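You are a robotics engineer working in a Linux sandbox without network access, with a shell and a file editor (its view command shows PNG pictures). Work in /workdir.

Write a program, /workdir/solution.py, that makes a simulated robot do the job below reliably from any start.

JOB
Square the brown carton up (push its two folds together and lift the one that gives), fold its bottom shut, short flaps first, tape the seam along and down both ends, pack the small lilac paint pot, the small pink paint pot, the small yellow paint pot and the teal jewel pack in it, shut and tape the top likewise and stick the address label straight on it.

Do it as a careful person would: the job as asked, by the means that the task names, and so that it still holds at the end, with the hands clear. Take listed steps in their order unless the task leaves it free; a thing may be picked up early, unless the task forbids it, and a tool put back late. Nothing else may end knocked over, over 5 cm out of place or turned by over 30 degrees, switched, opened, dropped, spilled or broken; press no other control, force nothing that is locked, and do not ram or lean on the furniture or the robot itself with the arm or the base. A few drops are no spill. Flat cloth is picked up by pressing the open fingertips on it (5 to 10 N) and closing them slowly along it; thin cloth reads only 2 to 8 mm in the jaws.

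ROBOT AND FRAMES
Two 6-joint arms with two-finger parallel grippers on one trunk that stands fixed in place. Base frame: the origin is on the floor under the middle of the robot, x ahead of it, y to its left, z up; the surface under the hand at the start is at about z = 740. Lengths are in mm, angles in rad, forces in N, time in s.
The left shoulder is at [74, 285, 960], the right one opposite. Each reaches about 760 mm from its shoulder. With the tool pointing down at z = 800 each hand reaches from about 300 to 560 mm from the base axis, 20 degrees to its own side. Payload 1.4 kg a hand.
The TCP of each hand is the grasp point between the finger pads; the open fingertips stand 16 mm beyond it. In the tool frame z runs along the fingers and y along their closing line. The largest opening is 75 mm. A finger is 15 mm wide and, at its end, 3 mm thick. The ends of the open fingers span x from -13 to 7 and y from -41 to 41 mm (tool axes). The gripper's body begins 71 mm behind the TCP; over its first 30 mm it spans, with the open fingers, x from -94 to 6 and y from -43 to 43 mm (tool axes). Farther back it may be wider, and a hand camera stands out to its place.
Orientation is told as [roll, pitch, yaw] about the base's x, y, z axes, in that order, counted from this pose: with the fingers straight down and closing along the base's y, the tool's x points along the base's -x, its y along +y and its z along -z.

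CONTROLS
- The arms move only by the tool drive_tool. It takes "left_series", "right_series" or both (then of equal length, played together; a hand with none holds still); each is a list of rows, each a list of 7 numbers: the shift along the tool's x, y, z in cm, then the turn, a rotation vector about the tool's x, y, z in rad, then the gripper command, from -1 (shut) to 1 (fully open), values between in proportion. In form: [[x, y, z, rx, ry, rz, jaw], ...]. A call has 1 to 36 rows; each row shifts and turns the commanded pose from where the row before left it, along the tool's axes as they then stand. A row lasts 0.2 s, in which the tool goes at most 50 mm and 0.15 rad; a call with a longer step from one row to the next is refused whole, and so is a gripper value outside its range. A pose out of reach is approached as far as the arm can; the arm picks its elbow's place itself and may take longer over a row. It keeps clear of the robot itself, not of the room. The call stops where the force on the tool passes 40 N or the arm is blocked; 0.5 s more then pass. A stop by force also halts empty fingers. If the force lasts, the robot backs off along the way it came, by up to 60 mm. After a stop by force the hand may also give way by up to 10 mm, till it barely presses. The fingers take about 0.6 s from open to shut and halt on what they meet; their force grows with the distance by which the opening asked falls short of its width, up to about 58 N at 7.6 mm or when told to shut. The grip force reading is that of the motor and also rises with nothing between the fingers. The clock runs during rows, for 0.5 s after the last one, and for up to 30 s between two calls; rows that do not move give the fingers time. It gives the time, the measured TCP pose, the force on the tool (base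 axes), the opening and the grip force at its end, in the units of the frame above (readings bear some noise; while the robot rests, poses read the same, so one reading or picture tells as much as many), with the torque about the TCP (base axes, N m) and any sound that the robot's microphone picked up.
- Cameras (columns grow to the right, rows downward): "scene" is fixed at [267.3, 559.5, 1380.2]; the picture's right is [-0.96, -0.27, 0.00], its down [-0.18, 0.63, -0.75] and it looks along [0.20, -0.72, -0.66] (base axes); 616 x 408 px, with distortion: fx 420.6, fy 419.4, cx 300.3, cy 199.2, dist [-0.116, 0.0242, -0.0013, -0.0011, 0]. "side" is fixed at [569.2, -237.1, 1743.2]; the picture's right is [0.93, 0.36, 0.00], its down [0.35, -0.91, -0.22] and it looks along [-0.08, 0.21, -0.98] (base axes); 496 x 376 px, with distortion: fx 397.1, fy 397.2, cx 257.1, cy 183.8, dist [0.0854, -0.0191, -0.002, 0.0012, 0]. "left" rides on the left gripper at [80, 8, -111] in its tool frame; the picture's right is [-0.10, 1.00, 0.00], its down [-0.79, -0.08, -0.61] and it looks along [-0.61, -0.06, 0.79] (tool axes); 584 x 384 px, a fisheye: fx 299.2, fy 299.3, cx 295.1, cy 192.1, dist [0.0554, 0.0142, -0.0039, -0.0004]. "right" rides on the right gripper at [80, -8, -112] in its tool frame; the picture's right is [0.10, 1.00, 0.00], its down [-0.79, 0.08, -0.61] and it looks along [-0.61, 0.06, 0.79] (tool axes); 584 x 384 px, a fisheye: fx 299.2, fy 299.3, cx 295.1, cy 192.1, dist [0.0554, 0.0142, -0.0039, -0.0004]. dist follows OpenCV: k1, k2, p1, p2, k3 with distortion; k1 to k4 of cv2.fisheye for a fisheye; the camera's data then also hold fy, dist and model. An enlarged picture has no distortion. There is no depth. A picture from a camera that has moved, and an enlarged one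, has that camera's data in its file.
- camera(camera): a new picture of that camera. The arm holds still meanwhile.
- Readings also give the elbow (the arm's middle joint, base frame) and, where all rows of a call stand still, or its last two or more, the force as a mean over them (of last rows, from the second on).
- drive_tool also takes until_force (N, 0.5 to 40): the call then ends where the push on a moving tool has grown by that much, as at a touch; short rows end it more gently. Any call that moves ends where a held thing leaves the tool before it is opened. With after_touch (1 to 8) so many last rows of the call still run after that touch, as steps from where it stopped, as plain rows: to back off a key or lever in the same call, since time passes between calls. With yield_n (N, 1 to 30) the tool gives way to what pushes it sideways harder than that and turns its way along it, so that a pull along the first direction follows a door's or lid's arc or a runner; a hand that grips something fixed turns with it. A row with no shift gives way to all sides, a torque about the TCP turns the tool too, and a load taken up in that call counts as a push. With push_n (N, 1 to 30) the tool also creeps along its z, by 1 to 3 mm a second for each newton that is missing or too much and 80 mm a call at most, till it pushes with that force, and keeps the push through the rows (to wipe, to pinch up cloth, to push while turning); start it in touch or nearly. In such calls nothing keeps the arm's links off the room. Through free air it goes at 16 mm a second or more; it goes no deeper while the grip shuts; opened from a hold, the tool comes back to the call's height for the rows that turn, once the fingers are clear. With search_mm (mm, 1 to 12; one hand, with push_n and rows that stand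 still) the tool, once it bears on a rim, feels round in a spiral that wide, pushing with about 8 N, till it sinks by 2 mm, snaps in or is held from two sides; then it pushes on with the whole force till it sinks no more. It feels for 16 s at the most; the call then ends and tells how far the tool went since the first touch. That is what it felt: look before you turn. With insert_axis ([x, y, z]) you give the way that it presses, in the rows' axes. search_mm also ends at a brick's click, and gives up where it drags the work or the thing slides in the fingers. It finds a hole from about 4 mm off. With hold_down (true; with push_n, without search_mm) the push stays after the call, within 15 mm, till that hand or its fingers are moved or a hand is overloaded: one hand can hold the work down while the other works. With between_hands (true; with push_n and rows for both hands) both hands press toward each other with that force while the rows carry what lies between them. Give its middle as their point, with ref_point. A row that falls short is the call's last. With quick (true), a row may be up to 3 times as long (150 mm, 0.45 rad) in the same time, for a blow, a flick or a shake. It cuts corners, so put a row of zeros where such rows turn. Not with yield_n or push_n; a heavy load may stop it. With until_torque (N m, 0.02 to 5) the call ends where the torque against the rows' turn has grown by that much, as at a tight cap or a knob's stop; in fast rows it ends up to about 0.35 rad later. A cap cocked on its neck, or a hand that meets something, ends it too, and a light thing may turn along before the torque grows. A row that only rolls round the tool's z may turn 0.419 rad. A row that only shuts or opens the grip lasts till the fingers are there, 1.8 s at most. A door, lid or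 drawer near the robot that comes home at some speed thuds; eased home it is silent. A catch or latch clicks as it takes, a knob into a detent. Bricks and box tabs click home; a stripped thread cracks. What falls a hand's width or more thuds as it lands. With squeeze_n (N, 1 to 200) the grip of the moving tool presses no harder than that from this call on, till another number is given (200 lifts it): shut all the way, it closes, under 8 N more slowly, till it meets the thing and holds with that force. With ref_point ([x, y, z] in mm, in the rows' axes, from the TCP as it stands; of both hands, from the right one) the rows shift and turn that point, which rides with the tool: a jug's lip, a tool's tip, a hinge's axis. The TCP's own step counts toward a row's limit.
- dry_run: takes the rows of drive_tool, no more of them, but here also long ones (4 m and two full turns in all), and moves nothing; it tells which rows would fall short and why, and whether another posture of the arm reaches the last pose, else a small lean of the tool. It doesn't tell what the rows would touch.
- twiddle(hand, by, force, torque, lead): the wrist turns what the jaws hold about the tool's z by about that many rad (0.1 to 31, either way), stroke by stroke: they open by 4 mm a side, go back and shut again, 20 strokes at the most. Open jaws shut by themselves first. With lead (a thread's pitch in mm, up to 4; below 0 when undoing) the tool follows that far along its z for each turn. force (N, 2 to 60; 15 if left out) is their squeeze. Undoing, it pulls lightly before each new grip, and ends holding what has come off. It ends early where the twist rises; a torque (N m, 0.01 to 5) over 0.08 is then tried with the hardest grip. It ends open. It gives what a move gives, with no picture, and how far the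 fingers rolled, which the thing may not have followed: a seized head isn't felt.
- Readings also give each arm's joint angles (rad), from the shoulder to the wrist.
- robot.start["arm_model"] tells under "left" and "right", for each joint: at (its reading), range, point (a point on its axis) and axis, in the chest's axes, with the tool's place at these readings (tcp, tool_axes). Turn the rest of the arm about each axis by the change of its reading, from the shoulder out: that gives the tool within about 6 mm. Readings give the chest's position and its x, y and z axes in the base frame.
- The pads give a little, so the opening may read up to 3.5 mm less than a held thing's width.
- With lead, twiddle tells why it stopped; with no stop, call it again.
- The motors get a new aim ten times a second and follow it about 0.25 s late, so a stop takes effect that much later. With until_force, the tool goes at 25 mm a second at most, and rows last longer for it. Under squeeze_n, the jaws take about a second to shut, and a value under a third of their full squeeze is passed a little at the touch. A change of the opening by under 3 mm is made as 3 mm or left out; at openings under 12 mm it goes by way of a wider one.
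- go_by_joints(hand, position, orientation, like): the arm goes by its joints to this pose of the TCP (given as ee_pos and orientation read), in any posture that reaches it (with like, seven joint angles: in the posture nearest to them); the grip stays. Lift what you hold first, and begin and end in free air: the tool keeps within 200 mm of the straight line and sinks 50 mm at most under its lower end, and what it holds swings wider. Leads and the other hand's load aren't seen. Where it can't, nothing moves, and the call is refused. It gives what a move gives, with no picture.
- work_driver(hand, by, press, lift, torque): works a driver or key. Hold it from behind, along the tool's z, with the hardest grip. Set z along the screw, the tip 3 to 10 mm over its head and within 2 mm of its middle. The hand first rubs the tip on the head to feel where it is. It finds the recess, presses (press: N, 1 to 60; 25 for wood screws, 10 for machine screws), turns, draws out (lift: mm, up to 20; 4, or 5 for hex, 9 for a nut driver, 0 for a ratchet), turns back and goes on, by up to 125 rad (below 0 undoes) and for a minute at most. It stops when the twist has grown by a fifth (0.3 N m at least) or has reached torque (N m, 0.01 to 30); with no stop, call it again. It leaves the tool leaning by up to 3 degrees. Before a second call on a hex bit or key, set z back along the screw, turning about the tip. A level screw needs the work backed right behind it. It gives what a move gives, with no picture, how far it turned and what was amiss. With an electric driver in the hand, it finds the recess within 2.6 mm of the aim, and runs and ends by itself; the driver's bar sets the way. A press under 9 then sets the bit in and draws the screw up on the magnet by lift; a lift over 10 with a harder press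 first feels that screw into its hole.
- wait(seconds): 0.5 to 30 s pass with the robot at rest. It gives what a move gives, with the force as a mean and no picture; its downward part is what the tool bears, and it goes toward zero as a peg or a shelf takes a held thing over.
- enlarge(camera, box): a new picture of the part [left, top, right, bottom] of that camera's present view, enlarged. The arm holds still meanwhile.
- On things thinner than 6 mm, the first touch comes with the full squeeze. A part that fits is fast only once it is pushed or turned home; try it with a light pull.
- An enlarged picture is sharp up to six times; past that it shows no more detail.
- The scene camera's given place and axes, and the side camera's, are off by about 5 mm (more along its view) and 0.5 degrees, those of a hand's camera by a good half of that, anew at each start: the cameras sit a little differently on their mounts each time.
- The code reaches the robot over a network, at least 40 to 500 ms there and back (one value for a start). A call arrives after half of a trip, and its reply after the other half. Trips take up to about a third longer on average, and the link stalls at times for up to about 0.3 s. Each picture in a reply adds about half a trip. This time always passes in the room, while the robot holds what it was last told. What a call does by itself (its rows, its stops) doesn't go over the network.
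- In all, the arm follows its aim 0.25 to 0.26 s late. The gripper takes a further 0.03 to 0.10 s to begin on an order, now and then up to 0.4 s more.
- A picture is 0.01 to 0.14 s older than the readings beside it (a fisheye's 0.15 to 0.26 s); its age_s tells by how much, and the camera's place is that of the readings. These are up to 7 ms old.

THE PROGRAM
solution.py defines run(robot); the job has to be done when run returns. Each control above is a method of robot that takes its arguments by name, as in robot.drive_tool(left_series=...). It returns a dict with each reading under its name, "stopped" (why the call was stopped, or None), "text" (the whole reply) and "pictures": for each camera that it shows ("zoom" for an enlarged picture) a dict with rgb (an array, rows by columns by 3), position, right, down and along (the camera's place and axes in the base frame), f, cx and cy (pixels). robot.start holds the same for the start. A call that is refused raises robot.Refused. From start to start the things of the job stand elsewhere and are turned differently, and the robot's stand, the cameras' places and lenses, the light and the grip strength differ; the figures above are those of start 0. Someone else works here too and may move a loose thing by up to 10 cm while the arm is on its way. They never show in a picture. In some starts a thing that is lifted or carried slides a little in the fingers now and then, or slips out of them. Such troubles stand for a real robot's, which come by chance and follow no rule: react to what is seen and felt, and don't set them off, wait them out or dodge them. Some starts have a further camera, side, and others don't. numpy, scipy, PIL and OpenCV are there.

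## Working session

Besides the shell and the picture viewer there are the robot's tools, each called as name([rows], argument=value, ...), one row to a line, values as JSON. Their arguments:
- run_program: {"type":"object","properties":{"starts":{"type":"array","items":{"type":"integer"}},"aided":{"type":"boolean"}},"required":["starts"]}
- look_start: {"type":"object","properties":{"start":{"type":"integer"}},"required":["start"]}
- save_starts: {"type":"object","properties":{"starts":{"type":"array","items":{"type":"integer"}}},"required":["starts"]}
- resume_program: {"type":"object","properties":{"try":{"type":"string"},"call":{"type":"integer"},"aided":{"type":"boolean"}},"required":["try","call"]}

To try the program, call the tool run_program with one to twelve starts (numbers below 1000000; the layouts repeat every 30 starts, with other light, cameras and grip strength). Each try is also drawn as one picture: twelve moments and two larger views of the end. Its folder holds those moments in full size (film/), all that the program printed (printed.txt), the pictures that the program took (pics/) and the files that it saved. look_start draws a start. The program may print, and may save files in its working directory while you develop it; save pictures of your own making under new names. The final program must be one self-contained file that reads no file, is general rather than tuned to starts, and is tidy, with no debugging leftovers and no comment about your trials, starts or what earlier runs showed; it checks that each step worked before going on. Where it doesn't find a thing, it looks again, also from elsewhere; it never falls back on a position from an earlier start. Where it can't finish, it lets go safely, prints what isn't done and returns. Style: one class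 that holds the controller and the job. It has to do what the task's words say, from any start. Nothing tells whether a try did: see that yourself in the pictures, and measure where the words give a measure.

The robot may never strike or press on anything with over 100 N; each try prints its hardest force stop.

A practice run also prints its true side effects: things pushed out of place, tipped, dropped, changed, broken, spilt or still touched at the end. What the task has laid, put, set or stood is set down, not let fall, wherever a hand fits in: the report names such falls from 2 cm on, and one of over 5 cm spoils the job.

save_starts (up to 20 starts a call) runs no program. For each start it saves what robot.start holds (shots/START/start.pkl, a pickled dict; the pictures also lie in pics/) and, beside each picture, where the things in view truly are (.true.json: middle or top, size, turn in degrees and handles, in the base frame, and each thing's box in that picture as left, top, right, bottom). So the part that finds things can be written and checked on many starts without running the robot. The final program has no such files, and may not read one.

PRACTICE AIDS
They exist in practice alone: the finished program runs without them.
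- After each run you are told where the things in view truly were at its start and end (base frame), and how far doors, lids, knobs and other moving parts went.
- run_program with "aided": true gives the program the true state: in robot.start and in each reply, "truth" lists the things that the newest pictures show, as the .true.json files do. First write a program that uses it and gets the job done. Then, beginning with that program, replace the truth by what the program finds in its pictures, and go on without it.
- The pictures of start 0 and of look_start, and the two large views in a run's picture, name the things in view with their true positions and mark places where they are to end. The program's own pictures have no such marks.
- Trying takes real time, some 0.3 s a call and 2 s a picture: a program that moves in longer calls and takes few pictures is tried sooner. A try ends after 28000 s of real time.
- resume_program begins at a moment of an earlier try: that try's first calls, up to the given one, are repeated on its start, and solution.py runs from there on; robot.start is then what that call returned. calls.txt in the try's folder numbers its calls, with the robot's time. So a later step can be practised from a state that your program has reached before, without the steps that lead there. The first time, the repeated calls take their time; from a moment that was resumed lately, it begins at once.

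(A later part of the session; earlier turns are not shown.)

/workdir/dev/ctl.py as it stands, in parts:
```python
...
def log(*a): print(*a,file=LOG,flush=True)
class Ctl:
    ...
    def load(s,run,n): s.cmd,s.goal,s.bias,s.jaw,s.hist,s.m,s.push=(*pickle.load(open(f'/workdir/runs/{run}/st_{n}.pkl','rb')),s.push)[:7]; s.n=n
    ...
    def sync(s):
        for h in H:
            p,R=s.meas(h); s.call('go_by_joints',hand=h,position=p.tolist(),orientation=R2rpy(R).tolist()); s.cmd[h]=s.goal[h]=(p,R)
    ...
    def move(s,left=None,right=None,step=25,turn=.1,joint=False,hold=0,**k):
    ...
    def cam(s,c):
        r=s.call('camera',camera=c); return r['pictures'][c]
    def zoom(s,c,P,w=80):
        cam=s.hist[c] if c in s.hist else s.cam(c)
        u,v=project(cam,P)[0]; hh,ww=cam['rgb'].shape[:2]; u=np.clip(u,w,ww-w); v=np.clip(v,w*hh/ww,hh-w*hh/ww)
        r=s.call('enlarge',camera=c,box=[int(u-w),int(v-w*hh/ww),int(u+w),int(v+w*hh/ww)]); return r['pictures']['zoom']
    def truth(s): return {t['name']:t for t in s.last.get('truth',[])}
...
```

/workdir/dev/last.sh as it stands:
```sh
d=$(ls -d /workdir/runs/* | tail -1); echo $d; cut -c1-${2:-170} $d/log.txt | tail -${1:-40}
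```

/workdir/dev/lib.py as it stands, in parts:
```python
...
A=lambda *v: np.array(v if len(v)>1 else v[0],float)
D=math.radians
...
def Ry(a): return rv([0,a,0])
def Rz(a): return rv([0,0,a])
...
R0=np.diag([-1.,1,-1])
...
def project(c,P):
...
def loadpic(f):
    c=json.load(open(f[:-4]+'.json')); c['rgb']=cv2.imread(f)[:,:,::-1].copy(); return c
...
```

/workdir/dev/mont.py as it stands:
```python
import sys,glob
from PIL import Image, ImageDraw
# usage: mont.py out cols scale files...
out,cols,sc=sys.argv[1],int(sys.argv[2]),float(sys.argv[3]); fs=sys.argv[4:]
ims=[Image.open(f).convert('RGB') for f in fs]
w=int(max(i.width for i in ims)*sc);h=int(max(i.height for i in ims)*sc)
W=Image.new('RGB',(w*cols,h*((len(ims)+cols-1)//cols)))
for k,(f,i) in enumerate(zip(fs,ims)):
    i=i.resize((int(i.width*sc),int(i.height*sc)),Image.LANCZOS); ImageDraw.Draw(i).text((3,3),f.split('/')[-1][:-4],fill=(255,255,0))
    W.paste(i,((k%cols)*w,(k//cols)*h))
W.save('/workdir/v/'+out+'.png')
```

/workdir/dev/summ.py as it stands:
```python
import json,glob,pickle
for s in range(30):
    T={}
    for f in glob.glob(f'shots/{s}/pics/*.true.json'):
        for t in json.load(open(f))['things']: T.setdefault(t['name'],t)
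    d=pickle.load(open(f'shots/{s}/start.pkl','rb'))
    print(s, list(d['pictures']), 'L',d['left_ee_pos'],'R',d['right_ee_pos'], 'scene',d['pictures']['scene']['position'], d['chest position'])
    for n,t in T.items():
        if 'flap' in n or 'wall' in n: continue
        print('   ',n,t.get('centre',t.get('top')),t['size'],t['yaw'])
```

View /workdir/runs/016_start24/pics/000_side.png

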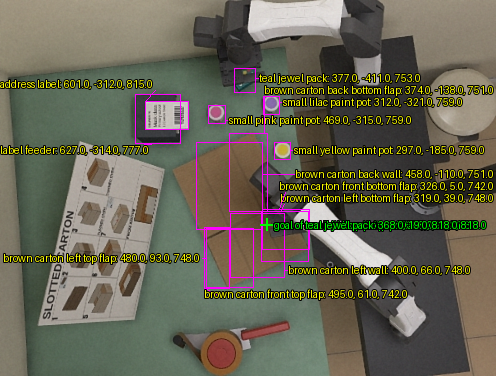

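View /workdir/runs/016_start24/pics/000_scene.png

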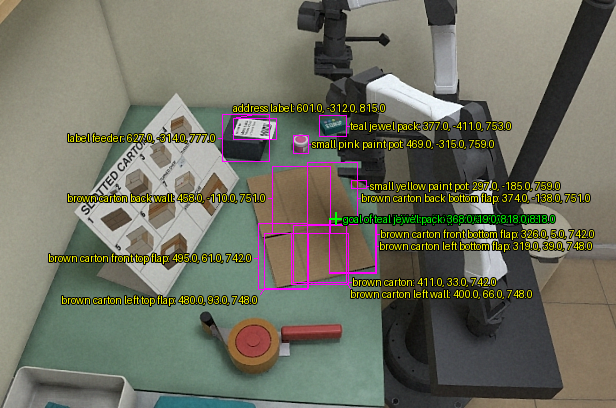

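```bash
cd /workdir; python3 - <<'E'
import json,glob
for s in (24,0):
  seen={}
  for f in glob.glob(f'shots/{s}/pics/*.true.json'):
    d=json.load(open(f))
    for t in (d if isinstance(d,list) else d.get('things',d)): seen[t['name']]=t
  for n,t in seen.items():
    if 'carton' not in n and 'pot' not in n: print(s,t)
E
cat dev/top.py; ls v | head -80; python3 dev/summ.py | cut -c1-200
```

```text
24 {'name': 'teal jewel pack', 'centre': [377.0, -411.0, 753.0], 'size': [70.0, 45.0, 26.0], 'yaw': 26.0, 'tilt': 0, 'foot_top_z': [740.0, 766.0], 'box': [5, 147, 58, 203]}
24 {'name': 'address label', 'centre': [601.0, -312.0, 815.0], 'size': [76.0, 114.0, 0.0], 'yaw': -96.0, 'tilt': 0, 'foot_top_z': [814.0, 816.0], 'box': [94, 279, 125, 317]}
24 {'name': 'label feeder', 'centre': [627.0, -314.0, 777.0], 'size': [120.0, 118.0, 75.0], 'yaw': -96.0, 'tilt': 0, 'foot_top_z': [740.0, 815.0], 'box': [89, 255, 131, 323]}
0 {'name': 'teal jewel pack', 'centre': [364.0, -325.0, 753.0], 'size': [70.0, 45.0, 26.0], 'yaw': -93.0, 'tilt': 0, 'foot_top_z': [740.0, 766.0], 'box': [43, 162, 97, 200]}
0 {'name': 'address label', 'centre': [574.0, -289.0, 815.0], 'size': [76.0, 114.0, 0.0], 'yaw': -91.0, 'tilt': 0, 'foot_top_z': [814.0, 816.0], 'box': [104, 273, 138, 312]}
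from lib import *
import pickle,glob,sys
def ortho(c,z,x0=100,x1=950,y0=-600,y1=650,mm=3.):
    xs=np.arange(x1,x0,-mm); ys=np.arange(y1,y0,-mm); X,Yy=np.meshgrid(xs,ys,indexing='ij')
    P=np.c_[X.ravel(),Yy.ravel(),np.full(X.size,z)]
    uv=project(c,P).astype(np.float32); V=(P-A(c['position'])); cs=V@A(c['along'])/np.linalg.norm(V,axis=1); uv[cs<(.3 if c.get('model')=='fisheye' else .68)]=-10
    return cv2.remap(c['rgb'],uv[:,0].reshape(X.shape),uv[:,1].reshape(X.shape),cv2.INTER_LINEAR)
if __name__=='__main__':
  ims=[]
  for s in range(30):
    d=pickle.load(open(f'../shots/{s}/start.pkl','rb')); p=d['pictures']
    a=ortho(p['side'],750,mm=3.5); b=ortho(p['scene'],750,mm=3.5); a=np.where(a.sum(2,keepdims=True)>0,a,b).copy()
    for v in range(200,950,200): cv2.line(a,(0,int((950-v)/3.5)),(400,int((950-v)/3.5)),(255,255,0),1)
    for v in (-300,0,300): cv2.line(a,(int((650-v)/3.5),0),(int((650-v)/3.5),400),(255,255,0),1)
    cv2.putText(a,str(s),(3,20),0,.7,(255,0,0),2); ims.append(a)
  cv2.imwrite('../v/a.png',np.vstack([np.hstack(ims[i*5:i*5+5]) for i in range(6)])[:,:,::-1])
a.png
all_scene0.png
all_scene1.png
all_scene2.png
z.png
0 ['scene', 'right', 'left', 'side'] L [271.5, 26.4, 956.7] R [296.6, -259.5, 1003.3] scene [ 267.3  559.5 1380.2] [0.1, 0.1, 960.1]
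    brown carton [452.0, 99.0, 742.0] [220.0, 101.0, 4.0] -92.0
    small lilac paint pot [462.0, -262.0, 759.0] [45.0, 45.0, 38.0] 104.0
    brown carton inside [407.0, 101.0, 818.0] [208.0, 138.0] -92.0
    small pink paint pot [363.0, -410.0, 759.0] [45.0, 45.0, 38.0] 37.0
    small yellow paint pot [531.0, -185.0, 759.0] [45.0, 45.0, 38.0] -12.0
    teal jewel pack [364.0, -325.0, 753.0] [70.0, 45.0, 26.0] -93.0
    address label [574.0, -289.0, 815.0] [76.0, 114.0, 0.0] -91.0
1 ['scene', 'right', 'left', 'side'] L [273.0, -2.6, 957.1] R [313.5, -240.4, 1011.5] scene [ 678.3  340.9 1637.1] [-0.1, 0.1, 960.0]
    brown carton [515.0, 31.0, 742.0] [220.0, 101.0, 4.0] -119.0
    small lilac paint pot [593.0, -219.0, 759.0] [45.0, 45.0, 38.0] 5.0
    brown carton inside [476.0, 52.0, 818.0] [208.0, 138.0] -119.0
    small pink paint pot [360.0, -230.0, 759.0] [45.0, 45.0, 38.0] -63.0
    small yellow paint pot [394.0, -416.0, 759.0] [45.0, 45.0, 38.0] 32.0
    teal jewel pack [297.0, -333.0, 753.0] [70.0, 45.0, 26.0] 39.0
    address label [562.0, -359.0, 815.0] [76.0, 114.0, 0.0] -59.0
    red tape gun [392.0, 268.0, 769.0] [307.0, 125.0, 58.0] 14.0
2 ['scene', 'right', 'left', 'side'] L [268.2, -34.8, 956.4] R [309.4, -430.6, 954.4] scene [ 575.   446.2 1391. ] [0.1, -0.1, 960.2]
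    brown carton [393.0, 5.0, 742.0] [220.0, 101.0, 4.0] -90.0
    small lilac paint pot [235.0, -481.0, 759.0] [45.0, 45.0, 38.0] 37.0
    brown carton inside [348.0, 5.0, 818.0] [208.0, 138.0] -90.0
    small pink paint pot [315.0, -388.0, 759.0] [45.0, 45.0, 38.0] 103.0
    small yellow paint pot [335.0, -298.0, 759.0] [45.0, 45.0, 38.0] -67.0
    teal jewel pack [221.0, -327.0, 753.0] [70.0, 45.0, 26.0] -42.0
    address label [416.0, -423.0, 815.0] [76.0, 114.0, 0.0] -96.0
    label feeder [442.0, -426.0, 777.0] [120.0, 118.0, 75.0] -96.0
3 ['scene', 'right', 'left', 'side'] L [271.8, -7.7, 957.3] R [317.4, -294.8, 1010.8] scene [ 502.7  352.9 1615.4] [-0.1, -0.0, 959.8]
    brown carton [462.0, 19.0, 742.0] [220.0, 101.0, 4.0] -74.0
    small lilac paint pot [311.0, -366.0, 759.0] [45.0, 45.0, 38.0] -4.0
    brown carton inside [419.0, 6.0, 818.0] [208.0, 138.0] -74.0
    small pink paint pot [309.0, -106.0, 759.0] [45.0, 45.0, 38.0] 124.0
    small yellow paint pot [409.0, -323.0, 759.0] [45.0, 45.0, 38.0] -69.0
    teal jewel pack [489.0, -413.0, 753.0] [70.0, 45.0, 26.0] 106.0
    address label [599.0, -373.0, 815.0] [76.0, 114.0, 0.0] -57.0
    label feeder [621.0, -359.0, 777.0] [120.0, 118.0, 75.0] -57.0
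4 ['scene', 'right', 'left', 'side'] L [320.4, 92.8, 955.2] R [317.9, -529.6, 955.5] scene [ 187.3  708.6 1439.5] [-0.1, 0.2, 960.0]
    brown carton [438.0, 133.0, 742.0] [220.0, 101.0, 4.0] -25.0
    small lilac paint pot [756.0, -102.0, 759.0] [45.0, 45.0, 38.0] -118.0
    brown carton inside [419.0, 93.0, 818.0] [208.0, 138.0] -25.0
    small pink paint pot [520.0, -124.0, 759.0] [45.0, 45.0, 38.0] -40.0
    small yellow paint pot [607.0, -240.0, 759.0] [45.0, 45.0, 38.0] 138.0
    teal jewel pack [704.0, -155.0, 753.0] [70.0, 45.0, 26.0] 127.0
    address label [768.0, 24.0, 815.0] [76.0, 114.0, 0.0] -61.0
5 ['scene', 'right', 'left', 'side'] L [270.9, 36.9, 955.9] R [302.9, -253.2, 982.0] scene [ 579.3  440.9 1596.7] [0.0, -0.0, 960.1]
    brown carton [497.0, 46.0, 742.0] [220.0, 101.0, 4.0] -98.0
    small lilac paint pot [520.0, -411.0, 759.0] [45.0, 45.0, 38.0] -120.0
    brown carton inside [453.0, 53.0, 818.0] [208.0, 138.0] -98.0
    small pink paint pot [468.0, -244.0, 759.0] [45.0, 45.0, 38.0] -13.0
    small yellow paint pot [339.0, -269.0, 759.0] [45.0, 45.0, 38.0] -89.0
    teal jewel pack [257.0, -114.0, 753.0] [70.0, 45.0, 26.0] 6.0
    address label [554.0, -297.0, 815.0] [76.0, 114.0, 0.0] -83.0
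    label feeder [580.0, -294.0, 777.0] [120.0, 118.0, 75.0] -83.0
6 ['scene', 'right', 'left', 'side'] L [294.0, 161.6, 990.7] R [355.5, -169.4, 954.8] scene [ 316.7  761.8 1934.4] [0.1, -0.1, 960.1]
    brown carton [415.0, 189.0, 742.0] [220.0, 101.0, 4.0] -31.0
    small lilac paint pot [619.0, -125.0, 759.0] [45.0, 45.0, 38.0] 147.0
    brown carton inside [392.0, 151.0, 818.0] [208.0, 138.0] -31.0
    small pink paint pot [710.0, -63.0, 759.0] [45.0, 45.0, 38.0] 49.0
    small yellow paint pot [661.0, -215.0, 759.0] [45.0, 45.0, 38.0] -105.0
    teal jewel pack [533.0, -152.0, 753.0] [70.0, 45.0, 26.0] 50.0
    address label [735.0, 49.0, 815.0] [76.0, 114.0, 0.0] -63.0
    red tape gun [274.0, 373.0, 769.0] [307.0, 125.0, 58.0] 53.0
7 ['scene', 'right', 'left', 'side'] L [270.4, -12.9, 957.4] R [266.1, -290.6, 998.8] scene [ 351.   542.  1466.7] [-0.1, -0.0, 959.9]
    brown carton [493.0, 55.0, 742.0] [220.0, 101.0, 4.0] -90.0
    small lilac paint pot [399.0, -348.0, 759.0] [45.0, 45.0, 38.0] 105.0
    brown carton inside [448.0, 55.0, 818.0] [208.0, 138.0] -90.0
    small pink paint pot [651.0, -298.0, 759.0] [45.0, 45.0, 38.0] -106.0
    small yellow paint pot [521.0, -483.0, 759.0] [45.0, 45.0, 38.0] -19.0
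    teal jewel pack [347.0, -464.0, 753.0] [70.0, 45.0, 26.0] 157.0
    address label [510.0, -283.0, 815.0] [76.0, 114.0, 0.0] -84.0
    label feeder [536.0, -280.0, 777.0] [120.0, 118.0, 75.0] -84.0
8 ['scene', 'right', 'left', 'side'] L [268.4, 38.4, 998.1] R [273.8, -284.2, 1019.7] scene [ 308.9  837.9 1778.1] [-0.2, -0.2, 960.1]
    brown carton [425.0, 34.0, 742.0] [220.0, 101.0, 4.0] -79.0
    small lilac paint pot [389.0, -259.0, 759.0] [45.0, 45.0, 38.0] 164.0
    brown carton inside [382.0, 25.0, 818.0] [208.0, 138.0] -79.0
    small pink paint pot [260.0, -296.0, 759.0] [45.0, 45.0, 38.0] 79.0
    small yellow paint pot [266.0, -145.0, 759.0] [45.0, 45.0, 38.0] -57.0
    teal jewel pack [436.0, -356.0, 753.0] [70.0, 45.0, 26.0] 71.0
    address label [537.0, -324.0, 815.0] [76.0, 114.0, 0.0] -97.0
    label feeder [563.0, -327.0, 777.0] [120.0, 118.0, 75.0] -97.0
9 ['scene', 'right', 'left', 'side'] L [273.3, 15.2, 956.3] R [310.5, -350.8, 953.9] scene [ 624.4  536.6 1407.9] [0.1, -0.1, 960.1]
    brown carton [451.0, -1.0, 742.0] [220.0, 101.0, 4.0] -104.0
    small lilac paint pot [574.0, -399.0, 759.0] [45.0, 45.0, 38.0] -88.0
    brown carton inside [408.0, 10.0, 818.0] [208.0, 138.0] -104.0
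    small pink paint pot [415.0, -318.0, 759.0] [45.0, 45.0, 38.0] 46.0
    small yellow paint pot [251.0, -391.0, 759.0] [45.0, 45.0, 38.0] -180.0
    teal jewel pack [292.0, -300.0, 753.0] [70.0, 45.0, 26.0] 9.0
    address label [572.0, -283.0, 815.0] [76.0, 114.0, 0.0] -95.0
10 ['scene', 'right', 'left', 'side'] L [271.7, 22.2, 956.4] R [277.9, -279.0, 1016.4] scene [ 490.2  397.6 1620.2] [-0.0, -0.0, 959.9]
    brown carton [524.0, 26.0, 742.0] [220.0, 101.0, 4.0] -82.0
    small lilac paint pot [468.0, -292.0, 759.0] [45.0, 45.0, 38.0] 54.0
    brown carton inside [480.0, 20.0, 818.0] [208.0, 138.0] -82.0
    small pink paint pot [399.0, -383.0, 759.0] [45.0, 45.0, 38.0] -94.0
    small yellow paint pot [388.0, -279.0, 759.0] [45.0, 45.0, 38.0] -143.0
    teal jewel pack [579.0, -412.0, 753.0] [70.0, 45.0, 26.0] -94.0
    address label [664.0, -290.0, 815.0] [76.0, 114.0, 0.0] -89.0
    red tape gun [537.0, 264.0, 769.0] [307.0, 125.0, 58.0] 10.0
11 ['scene', 'right', 'left', 'side'] L [272.8, -3.9, 955.3] R [298.3, -396.0, 1001.5] scene [ 735.   453.7 1525.7] [0.1, -0.1, 960.1]
    brown carton [382.0, 15.0, 742.0] [220.0, 101.0, 4.0] -53.0
    small lilac paint pot [276.0, -183.0, 759.0] [45.0, 45.0, 38.0] -1.0
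    brown carton inside [346.0, -12.0, 818.0] [208.0, 138.0] -53.0
    small pink paint pot [287.0, -400.0, 759.0] [45.0, 45.0, 38.0] -91.0
    small yellow paint pot [436.0, -459.0, 759.0] [45.0, 45.0, 38.0] -169.0
    teal jewel pack [400.0, -367.0, 753.0] [70.0, 45.0, 26.0] -2.0
    address label [539.0, -335.0, 815.0] [76.0, 114.0, 0.0] -99.0
    label feeder [565.0, -339.0, 777.0] [120.0, 118.0, 75.0] -99.0
12 ['scene', 'right', 'left', 'side'] L [288.5, 168.1, 994.2] R [272.2, -443.8, 1000.3] scene [  14.8 1038.9 2146.5] [-0.0, -0.0, 960.0]
    small lilac paint pot [605.0, -66.0, 759.0] [45.0, 45.0, 38.0] -57.0
    brown carton inside [393.0, 184.0, 818.0] [208.0, 138.0] -38.0
    small pink paint pot [467.0, -82.0, 759.0] [45.0, 45.0, 38.0] 165.0
    small yellow paint pot [756.0, -78.0, 759.0] [45.0, 45.0, 38.0] 25.0
    teal jewel pack [653.0, -182.0, 753.0] [70.0, 45.0, 26.0] -66.0
    address label [667.0, -14.0, 815.0] [76.0, 114.0, 0.0] -47.0
    red tape gun [277.0, 383.0, 769.0] [307.0, 125.0, 58.0] 54.0
13 ['scene', 'right', 'left', 'side'] L [322.1, 81.1, 956.0] R [295.4, -262.1, 954.0] scene [ 540.9  706.7 1340.8] [0.1, -0.0, 960.0]
    brown carton [493.0, 96.0, 742.0] [220.0, 101.0, 4.0] -119.0
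    small lilac paint pot [339.0, -236.0, 759.0] [45.0, 45.0, 38.0] 139.0
    brown carton inside [454.0, 118.0, 818.0] [208.0, 138.0] -119.0
    small pink paint pot [615.0, -149.0, 759.0] [45.0, 45.0, 38.0] 144.0
    small yellow paint pot [430.0, -349.0, 759.0] [45.0, 45.0, 38.0] -16.0
    teal jewel pack [346.0, -377.0, 753.0] [70.0, 45.0, 26.0] -134.0
    address label [599.0, -273.0, 815.0] [76.0, 114.0, 0.0] -93.0
14 ['scene', 'right', 'left', 'side'] L [353.6, 174.3, 955.0] R [271.2, -452.3, 953.8] scene [ 416.   501.7 1690.8] [0.2, -0.1, 959.9]
    small lilac paint pot [641.0, 3.0, 759.0] [45.0, 45.0, 38.0] -165.0
    brown carton inside [384.0, 179.0, 818.0] [208.0, 138.0] -45.0
    small pink paint pot [621.0, -259.0, 759.0] [45.0, 45.0, 38.0] -101.0
    small yellow paint pot [716.0, -121.0, 759.0] [45.0, 45.0, 38.0] -36.0
    teal jewel pack [532.0, -160.0, 753.0] [70.0, 45.0, 26.0] 174.0
    address label [748.0, 13.0, 815.0] [76.0, 114.0, 0.0] -45.0
    red tape gun [264.0, 354.0, 769.0] [307.0, 125.0, 58.0] 55.0
15 ['scene', 'right', 'left', 'side'] L [301.6, 428.1, 953.7] R [265.5, 45.6, 956.1] scene [ -76.7  697.2 1457.2] [-0.1, -0.1, 959.9]
    brown carton [283.0, 416.0, 742.0] [220.0, 101.0, 4.0] -43.0
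    small lilac paint pot [522.0, 222.0, 759.0] [45.0, 45.0, 38.0] 163.0
    brown carton inside [253.0, 384.0, 818.0] [208.0, 138.0] -43.0
    small pink paint pot [722.0, 110.0, 759.0] [45.0, 45.0, 38.0] 147.0
    small yellow paint pot [487.0, 136.0, 759.0] [45.0, 45.0, 38.0] -35.0
    teal jewel pack [614.0, 128.0, 753.0] [70.0, 45.0, 26.0] 94.0
    address label [648.0, 282.0, 815.0] [76.0, 114.0, 0.0] -30.0
16 ['scene', 'right', 'left', 'side'] L [267.6, 57.3, 955.6] R [327.8, -320.7, 954.3] scene [  90.5  919.9 1714.7] [0.0, -0.1, 960.0]
    brown carton [507.0, 48.0, 742.0] [220.0, 101.0, 4.0] -112.0
    small lilac paint pot [494.0, -273.0, 759.0] [45.0, 45.0, 38.0] -89.0
    brown carton inside [466.0, 65.0, 818.0] [208.0, 138.0] -112.0
    small pink paint pot [413.0, -282.0, 759.0] [45.0, 45.0, 38.0] 114.0
    small yellow paint pot [321.0, -279.0, 759.0] [45.0, 45.0, 38.0] 173.0
    teal jewel pack [357.0, -395.0, 753.0] [70.0, 45.0, 26.0] -139.0
    address label [591.0, -257.0, 815.0] [76.0, 114.0, 0.0] -85.0
    label feeder [617.0, -255.0, 777.0] [120.0, 118.0, 75.0] -85.0
17 ['scene', 'right', 'left', 'side'] L [273.7, 2.3, 983.6] R [330.5, -282.9, 1011.3] scene [ 445.1  641.6 1359.8] [0.1, -0.2, 960.1]
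    brown carton [528.0, 43.0, 742.0] [220.0, 101.0, 4.0] -121.0
    small lilac paint pot [303.0, -196.0, 759.0] [45.0, 45.0, 38.0] 74.0
    brown carton inside [489.0, 66.0, 818.0] [208.0, 138.0] -121.0
    small pink paint pot [589.0, -221.0, 759.0] [45.0, 45.0, 38.0] -107.0
    small yellow paint pot [415.0, -444.0, 759.0] [45.0, 45.0, 38.0] -108.0
    teal jewel pack [365.0, -359.0, 753.0] [70.0, 45.0, 26.0] -19.0
    address label [563.0, -388.0, 815.0] [76.0, 114.0, 0.0] -112.0
18 ['scene', 'right', 'left', 'side'] L [272.4, 11.9, 956.3] R [282.6, -365.1, 953.8] scene [ 433.3  457.4 1433. ] [-0.1, -0.0, 959.9]
    brown carton [509.0, -22.0, 742.0] [220.0, 101.0, 4.0] -100.0
    small lilac paint pot [370.0, -329.0, 759.0] [45.0, 45.0, 38.0] 95.0
    brown carton inside [465.0, -15.0, 818.0] [208.0, 138.0] -100.0
    small pink paint pot [297.0, -229.0, 759.0] [45.0, 45.0, 38.0] -137.0
    small yellow paint pot [472.0, -331.0, 759.0] [45.0, 45.0, 38.0] 10.0
    teal jewel pack [389.0, -432.0, 753.0] [70.0, 45.0, 26.0] 148.0
    address label [496.0, -452.0, 815.0] [76.0, 114.0, 0.0] -97.0
    label feeder [522.0, -455.0, 777.0] [120.0, 118.0, 75.0] -97.0
    red tape gun [481.0, 215.0, 769.0] [307.0, 125.0, 58.0] 8.0
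19 ['scene', 'right', 'left', 'side'] L [271.0, 41.4, 955.5] R [357.6, -285.1, 954.6] scene [ 285.6  690.3 1374.6] [-0.0, -0.1, 960.1]
    brown carton [517.0, 100.0, 742.0] [220.0, 101.0, 4.0] -88.0
    small lilac paint pot [349.0, -116.0, 759.0] [45.0, 45.0, 38.0] 124.0
    brown carton inside [472.0, 99.0, 818.0] [208.0, 138.0] -88.0
    small pink paint pot [490.0, -359.0, 759.0] [45.0, 45.0, 38.0] -137.0
    small yellow paint pot [417.0, -242.0, 759.0] [45.0, 45.0, 38.0] -101.0
    teal jewel pack [385.0, -327.0, 753.0] [70.0, 45.0, 26.0] 141.0
    address label [607.0, -231.0, 815.0] [76.0, 114.0, 0.0] -99.0
    label feeder [633.0, -235.0, 777.0] [120.0, 118.0, 75.0] -99.0
20 ['scene', 'right', 'left', 'side'] L [269.5, 43.3, 956.1] R [314.5, -238.5, 1021.6] scene [  53.  1180.1 1947.1] [-0.1, -0.1, 960.2]
    brown carton [468.0, 110.0, 742.0] [220.0, 101.0, 4.0] -95.0
    small lilac paint pot [425.0, -227.0, 759.0] [45.0, 45.0, 38.0] 95.0
    brown carton inside [423.0, 115.0, 818.0] [208.0, 138.0] -95.0
    small pink paint pot [504.0, -353.0, 759.0] [45.0, 45.0, 38.0] 108.0
    small yellow paint pot [345.0, -191.0, 759.0] [45.0, 45.0, 38.0] 84.0
    teal jewel pack [366.0, -338.0, 753.0] [70.0, 45.0, 26.0] -40.0
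    address label [612.0, -308.0, 815.0] [76.0, 114.0, 0.0] -125.0
21 ['scene', 'right', 'left', 'side'] L [308.4, 121.3, 954.8] R [303.5, -138.8, 954.2] scene [ 327.7  628.9 1509.1] [0.1, -0.0, 960.1]
    brown carton [416.0, 211.0, 742.0] [220.0, 101.0, 4.0] -45.0
    small lilac paint pot [644.0, -261.0, 759.0] [45.0, 45.0, 38.0] 129.0
    brown carton inside [384.0, 179.0, 818.0] [208.0, 138.0] -45.0
    small pink paint pot [723.0, -94.0, 759.0] [45.0, 45.0, 38.0] -72.0
    small yellow paint pot [608.0, -55.0, 759.0] [45.0, 45.0, 38.0] 83.0
    teal jewel pack [601.0, -195.0, 753.0] [70.0, 45.0, 26.0] 138.0
    address label [748.0, 13.0, 815.0] [76.0, 114.0, 0.0] -45.0
    red tape gun [264.0, 354.0, 769.0] [307.0, 125.0, 58.0] 55.0
22 ['scene', 'right', 'left', 'side'] L [270.3, -20.4, 957.7] R [246.6, -360.9, 953.0] scene [ 620.2  562.9 1431.7] [-0.1, 0.1, 959.9]
    brown carton [406.0, -51.0, 742.0] [220.0, 101.0, 4.0] -81.0
    small lilac paint pot [291.0, -332.0, 759.0] [45.0, 45.0, 38.0] 138.0
    brown carton inside [362.0, -59.0, 818.0] [208.0, 138.0] -81.0
    small pink paint pot [391.0, -459.0, 759.0] [45.0, 45.0, 38.0] -128.0
    small yellow paint pot [410.0, -371.0, 759.0] [45.0, 45.0, 38.0] 48.0
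    teal jewel pack [271.0, -424.0, 753.0] [70.0, 45.0, 26.0] -109.0
    address label [574.0, -350.0, 815.0] [76.0, 114.0, 0.0] -90.0
    red tape gun [387.0, 277.0, 769.0] [307.0, 125.0, 58.0] 8.0
23 ['scene', 'right', 'left', 'side'] L [270.3, 9.5, 978.3] R [281.0, -277.5, 1016.7] scene [ 610.3  386.4 1616.4] [-0.1, 0.1, 959.9]
    brown carton [502.0, 52.0, 742.0] [220.0, 101.0, 4.0] -85.0
    small lilac paint pot [349.0, -264.0, 759.0] [45.0, 45.0, 38.0] 151.0
    brown carton inside [458.0, 48.0, 818.0] [208.0, 138.0] -85.0
    small pink paint pot [428.0, -306.0, 759.0] [45.0, 45.0, 38.0] -83.0
    small yellow paint pot [345.0, -174.0, 759.0] [45.0, 45.0, 38.0] 159.0
    teal jewel pack [411.0, -447.0, 753.0] [70.0, 45.0, 26.0] 169.0
    address label [644.0, -280.0, 815.0] [76.0, 114.0, 0.0] -97.0
    red tape gun [502.0, 270.0, 769.0] [307.0, 125.0, 58.0] 10.0
24 ['scene', 'right', 'left', 'side'] L [270.4, -15.0, 957.5] R [342.6, -373.4, 954.5] scene [ 397.9  793.9 1781.4] [0.1, 0.0, 960.0]
    brown carton [411.0, 33.0, 742.0] [220.0, 101.0, 4.0] -72.0
    small lilac paint pot [312.0, -321.0, 759.0] [45.0, 45.0, 38.0] 157.0
    brown carton inside [368.0, 19.0, 818.0] [208.0, 138.0] -72.0
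    small pink paint pot [469.0, -315.0, 759.0] [45.0, 45.0, 38.0] -79.0
    small yellow paint pot [297.0, -185.0, 759.0] [45.0, 45.0, 38.0] -104.0
    teal jewel pack [377.0, -411.0, 753.0] [70.0, 45.0, 26.0] 26.0
    address label [601.0, -312.0, 815.0] [76.0, 114.0, 0.0] -96.0
    label feeder [627.0, -314.0, 777.0] [120.0, 118.0, 75.0] -96.0
25 ['scene', 'right', 'left', 'side'] L [270.7, -23.4, 957.9] R [303.3, -377.3, 1007.1] scene [ 304.9  577.3 1396.2] [-0.2, -0.1, 959.9]
    brown carton [389.0, -7.0, 742.0] [220.0, 101.0, 4.0] -69.0
    small lilac paint pot [301.0, -415.0, 759.0] [45.0, 45.0, 38.0] 73.0
    brown carton inside [347.0, -23.0, 818.0] [208.0, 138.0] -69.0
    small pink paint pot [399.0, -348.0, 759.0] [45.0, 45.0, 38.0] -81.0
    small yellow paint pot [221.0, -325.0, 759.0] [45.0, 45.0, 38.0] -112.0
    teal jewel pack [221.0, -170.0, 753.0] [70.0, 45.0, 26.0] -29.0
    address label [503.0, -323.0, 815.0] [76.0, 114.0, 0.0] -115.0
    label feeder [526.0, -334.0, 777.0] [120.0, 118.0, 75.0] -115.0
26 ['scene', 'right', 'left', 'side'] L [266.7, 50.2, 955.8] R [317.7, -278.5, 1010.7] scene [ 381.4  577.2 1382.9] [-0.1, 0.0, 959.8]
    brown carton [531.0, 59.0, 742.0] [220.0, 101.0, 4.0] -101.0
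    small lilac paint pot [312.0, -198.0, 759.0] [45.0, 45.0, 38.0] 109.0
    brown carton inside [487.0, 67.0, 818.0] [208.0, 138.0] -101.0
    small pink paint pot [341.0, -278.0, 759.0] [45.0, 45.0, 38.0] -147.0
    small yellow paint pot [445.0, -415.0, 759.0] [45.0, 45.0, 38.0] 58.0
    teal jewel pack [447.0, -280.0, 753.0] [70.0, 45.0, 26.0] -107.0
    address label [572.0, -297.0, 815.0] [76.0, 114.0, 0.0] -72.0
    label feeder [596.0, -289.0, 777.0] [120.0, 118.0, 75.0] -72.0
    red tape gun [490.0, 311.0, 769.0] [307.0, 125.0, 58.0] 9.0
27 ['scene', 'right', 'left', 'side'] L [272.7, 22.6, 956.4] R [312.9, -290.3, 1016.0] scene [ 224.4  629.2 1317.1] [-0.0, 0.2, 960.1]
    brown carton [443.0, 105.0, 742.0] [220.0, 101.0, 4.0] -90.0
    small lilac paint pot [447.0, -185.0, 759.0] [45.0, 45.0, 38.0] 100.0
    brown carton inside [398.0, 105.0, 818.0] [208.0, 138.0] -90.0
    small pink paint pot [348.0, -185.0, 759.0] [45.0, 45.0, 38.0] -14.0
    small yellow paint pot [462.0, -385.0, 759.0] [45.0, 45.0, 38.0] 63.0
    teal jewel pack [263.0, -328.0, 753.0] [70.0, 45.0, 26.0] -32.0
    address label [538.0, -270.0, 815.0] [76.0, 114.0, 0.0] -90.0
28 ['scene', 'right', 'left', 'side'] L [267.8, 43.7, 957.0] R [322.6, -227.4, 954.6] scene [ 789.9  999.8 2037.9] [0.1, -0.0, 959.9]
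    brown carton [467.0, 92.0, 742.0] [220.0, 101.0, 4.0] -123.0
    small lilac paint pot [423.0, -235.0, 759.0] [45.0, 45.0, 38.0] 151.0
    brown carton inside [429.0, 117.0, 818.0] [208.0, 138.0] -123.0
    small pink paint pot [470.0, -329.0, 759.0] [45.0, 45.0, 38.0] -155.0
    small yellow paint pot [339.0, -266.0, 759.0] [45.0, 45.0, 38.0] -104.0
    teal jewel pack [376.0, -395.0, 753.0] [70.0, 45.0, 26.0] 10.0
    address label [583.0, -272.0, 815.0] [76.0, 114.0, 0.0] -60.0
29 ['scene', 'right', 'left', 'side'] L [272.4, 1.6, 956.5] R [304.6, -298.4, 979.5] scene [ 591.   862.1 1666. ] [0.1, -0.2, 960.1]
    brown carton [421.0, 95.0, 742.0] [220.0, 101.0, 4.0] -35.0
    small lilac paint pot [412.0, -192.0, 759.0] [45.0, 45.0, 38.0] 88.0
    brown carton inside [395.0, 58.0, 818.0] [208.0, 138.0] -35.0
    small pink paint pot [415.0, -384.0, 759.0] [45.0, 45.0, 38.0] -142.0
    small yellow paint pot [399.0, -291.0, 759.0] [45.0, 45.0, 38.0] 86.0
    teal jewel pack [312.0, -306.0, 753.0] [70.0, 45.0, 26.0] 160.0
    address label [555.0, -335.0, 815.0] [76.0, 114.0, 0.0] -124.0
    label feeder [577.0, -350.0, 777.0] [120.0, 118.0, 75.0] -124.0
```

```bash
cd /workdir; cat > solution.py <<'E'
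import sys; sys.path.insert(0,'/workdir/dev')
from ctl import *
def run(robot):
    s=Ctl(robot); s.sync()
    s.move(left=(A(400,330,1000),Ry(D(-35))@R0),joint=True)
    s.cam('left'); log(s.truth().get('red tape gun'))
    s.zoom('left',A(500,330,770),130)
    s.zoom('side',A(480,330,770),70)
    s.move(left=(A(520,400,860),Rz(D(-40))@Ry(D(-30))@R0),joint=True)
    s.cam('left')
    s.move(left=(A(520,200,860),Rz(D(50))@Ry(D(-30))@R0),joint=True)
    s.cam('left')
E
```

```text
(no output)
```

run_program(starts=[24], aided=true)

```text
start 24: the program ran to its end; ended at 13 s after 11 calls; force stops 0; side effects: none; picture: runs/017_start24/film.png
truly, at the start (base frame, mm): brown carton middle [411.0, 33.0, 742.0], turned -72.0 degrees; small lilac paint pot middle [312.0, -321.0, 759.0], turned 157.0 degrees; brown carton inside top [368.0, 19.0, 818.0], turned -72.0 degrees; small pink paint pot middle [469.0, -315.0, 759.0], turned -79.0 degrees; small yellow paint pot middle [297.0, -185.0, 759.0], turned -104.0 degrees; teal jewel pack middle [377.0, -411.0, 753.0], turned 26.0 degrees; address label middle [601.0, -312.0, 815.0], turned -96.0 degrees; brown carton left bottom flap middle [319.0, 39.0, 748.0], turned to 0.0 degrees (shut 90.0, open 0.0); brown carton front bottom flap middle [326.0, 5.0, 742.0], turned to 0.0 degrees (shut 90.0, open 0.0); brown carton left wall middle [400.0, 66.0, 748.0], turned to 2.0 degrees (shut 90.0, open 0.0); brown carton back bottom flap middle [374.0, -138.0, 751.0], turned to 0.0 degrees (shut 90.0, open 0.0); brown carton right bottom flap middle [388.0, -170.0, 744.0], turned to -0.0 degrees (shut 90.0, open 0.0); brown carton back wall middle [458.0, -110.0, 751.0], turned to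 178.0 degrees (shut 90.0, open 0.0); brown carton left top flap middle [480.0, 93.0, 748.0], turned to 0.0 degrees (shut 90.0, open 0.0); brown carton front top flap middle [495.0, 61.0, 742.0], turned to 0.0 degrees (shut 90.0, open 0.0); label feeder middle [627.0, -314.0, 777.0], turned -96.0 degrees
truly, at the end (base frame, mm): brown carton middle [411.0, 33.0, 742.0], turned -72.0 degrees; small lilac paint pot middle [312.0, -321.0, 759.0], turned 157.0 degrees; brown carton inside top [368.0, 19.0, 818.0], turned -72.0 degrees; small pink paint pot middle [469.0, -315.0, 759.0], turned -79.0 degrees; small yellow paint pot middle [297.0, -185.0, 759.0], turned -104.0 degrees; teal jewel pack middle [377.0, -411.0, 753.0], turned 26.0 degrees; address label middle [601.0, -312.0, 815.0], turned -96.0 degrees; red tape gun middle [492.0, 321.0, 769.0], turned 6.0 degrees; brown carton left top flap middle [480.0, 93.0, 748.0], turned to 0.0 degrees (shut 90.0, open 0.0); brown carton front top flap middle [495.0, 61.0, 742.0], turned to 0.0 degrees (shut 90.0, open 0.0); brown carton left wall middle [400.0, 66.0, 748.0], turned to 2.0 degrees (shut 90.0, open 0.0); brown carton left bottom flap middle [319.0, 39.0, 748.0], turned to 0.0 degrees (shut 90.0, open 0.0); brown carton right bottom flap middle [388.0, -170.0, 744.0], turned to -0.0 degrees (shut 90.0, open 0.0); brown carton front bottom flap middle [326.0, 5.0, 742.0], turned to 0.0 degrees (shut 90.0, open 0.0); brown carton back top flap middle [542.0, -82.0, 751.0], turned to 0.0 degrees (shut 90.0, open 0.0); brown carton back bottom flap middle [374.0, -138.0, 751.0], turned to 0.0 degrees (shut 90.0, open 0.0)
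truly, parts that move: brown carton left bottom flap turns from 90 (shut) to 0 (open) degrees: 0 at the start, 0 to 0 on the way, 0 at the end; brown carton front bottom flap turns from 90 (shut) to 0 (open) degrees: 0 at the start, 0 to 0 on the way, 0 at the end; brown carton left wall turns from 90 (shut) to 0 (open) degrees: 2 at the start, 2 to 2 on the way, 2 at the end; brown carton back bottom flap turns from 90 (shut) to 0 (open) degrees: 0 at the start, 0 to 0 on the way, 0 at the end; brown carton right bottom flap turns from 90 (shut) to 0 (open) degrees: -0 at the start, -0 to -0 on the way, -0 at the end; brown carton back wall turns from 90 (shut) to 0 (open) degrees: 178 at the start, 178 to 178 on the way, 178 at the end; brown carton left top flap turns from 90 (shut) to 0 (open) degrees: 0 at the start, 0 to 0 on the way, 0 at the end; brown carton front top flap turns from 90 (shut) to 0 (open) degrees: 0 at the start, 0 to 0 on the way, 0 at the end
```

```bash
cd /workdir; dev/last.sh 10 400; ls runs/017_start24/pics; python3 dev/mont.py a 2 1.2 $(ls runs/017_start24/pics/*.png | tail -n +5)
```

```text
000_left.json
000_left.png
000_right.json
000_right.png
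000_scene.json
000_scene.png
000_side.json
000_side.png
005_left.json
005_left.png
006_left.json
006_left.png
007_zoom.json
007_zoom.png
008_zoom.json
008_zoom.png
010_left.json
010_left.png
013_left.json
013_left.pngbash: dev/last.sh: Permission denied
```

View /workdir/v/a.png

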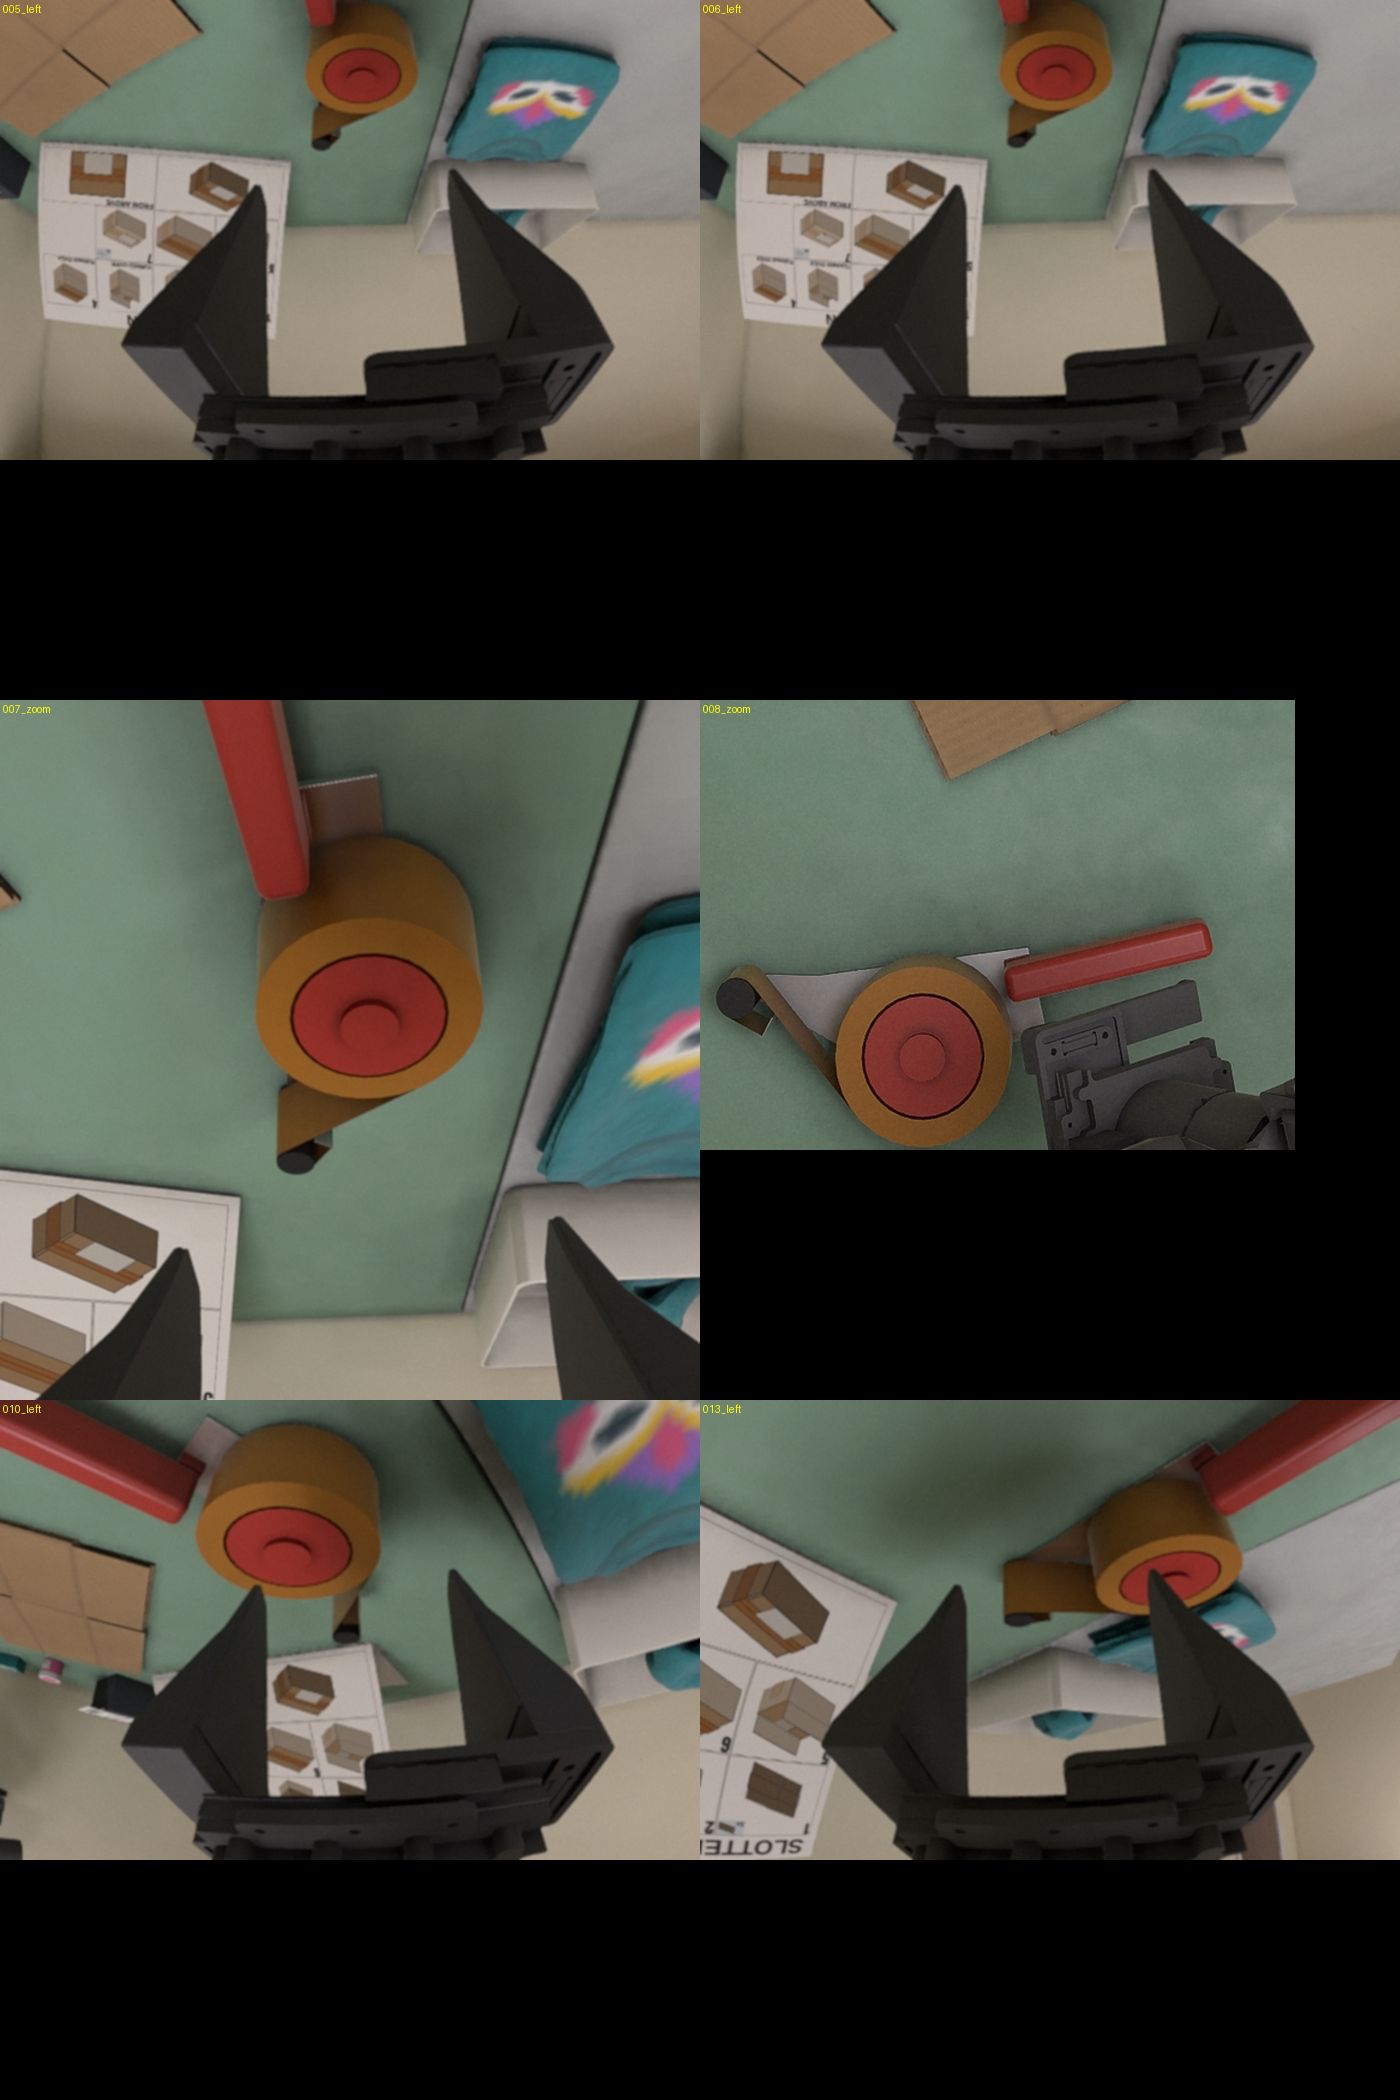

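```bash
cd /workdir; chmod +x dev/last.sh; dev/last.sh 10 300; cat > /tmp/a.py <<'E'
import sys; sys.path.insert(0,'/workdir/dev')
from lib import *
def gortho(c,z,o,yaw,x0,x1,y0,y1,mm=.35):
    xs=np.arange(x0,x1,mm); ys=np.arange(y1,y0,-mm); X,Y=np.meshgrid(xs,ys)
    P=np.c_[X.ravel(),Y.ravel(),np.zeros(X.size)]@Rz(yaw).T+A(o[0],o[1],z)
    uv=project(c,P).astype(np.float32)
    im=cv2.remap(c['rgb'],uv[:,0].reshape(X.shape),uv[:,1].reshape(X.shape),cv2.INTER_CUBIC)
    for v in range(-200,201,50):
        if x0<v<x1: cv2.line(im,(int((v-x0)/mm),0),(int((v-x0)/mm),9999),(255,255,0),1); cv2.putText(im,str(v),(int((v-x0)/mm)+2,12),0,.45,(255,255,255))
        if y0<v<y1: cv2.line(im,(0,int((y1-v)/mm)),(9999,int((y1-v)/mm)),(255,255,0),1); cv2.putText(im,str(v),(2,int((y1-v)/mm)-2),0,.45,(255,255,255))
    return im
c=loadpic('runs/017_start24/pics/008_zoom.png'); print(c['position'])
ims=[gortho(c,z,(492,321),D(6),-180,180,-80,80) for z in (742,795)]
cv2.imwrite('v/a.png',np.vstack(ims)[:,:,::-1])
E
python3 /tmp/a.py
```

```text
/workdir/runs/017_start24
#3 l at [396.4 330.1 998.4] err [-3.6  0.1 -1.6] rot [-0.7  1.   0.9] F [ 2.7 -0.7  2.3] w 74.9 0.0
{'name': 'red tape gun', 'centre': [492.0, 321.0, 769.0], 'size': [307.0, 125.0, 58.0], 'yaw': 6.0, 'tilt': 0, 'foot_top_z': [740.0, 798.0], 'handles': [[400.0, 294.0, 769.0]]}
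#8 l at [516.1 400.9 857.9] err [-3.9  0.9 -2.1] rot [0.3 1.2 1.8] F [-5.4 -2.8 -1.5] w 74.9 0.1
#10 l at [518.3 197.1 860.9] err [-1.7 -2.9  0.9] rot [-0.6  0.7 -2.2] F [-5.7  2.4 -0.6] w 74.9 0.2
[401.3, 73.4, 2169.2]
```

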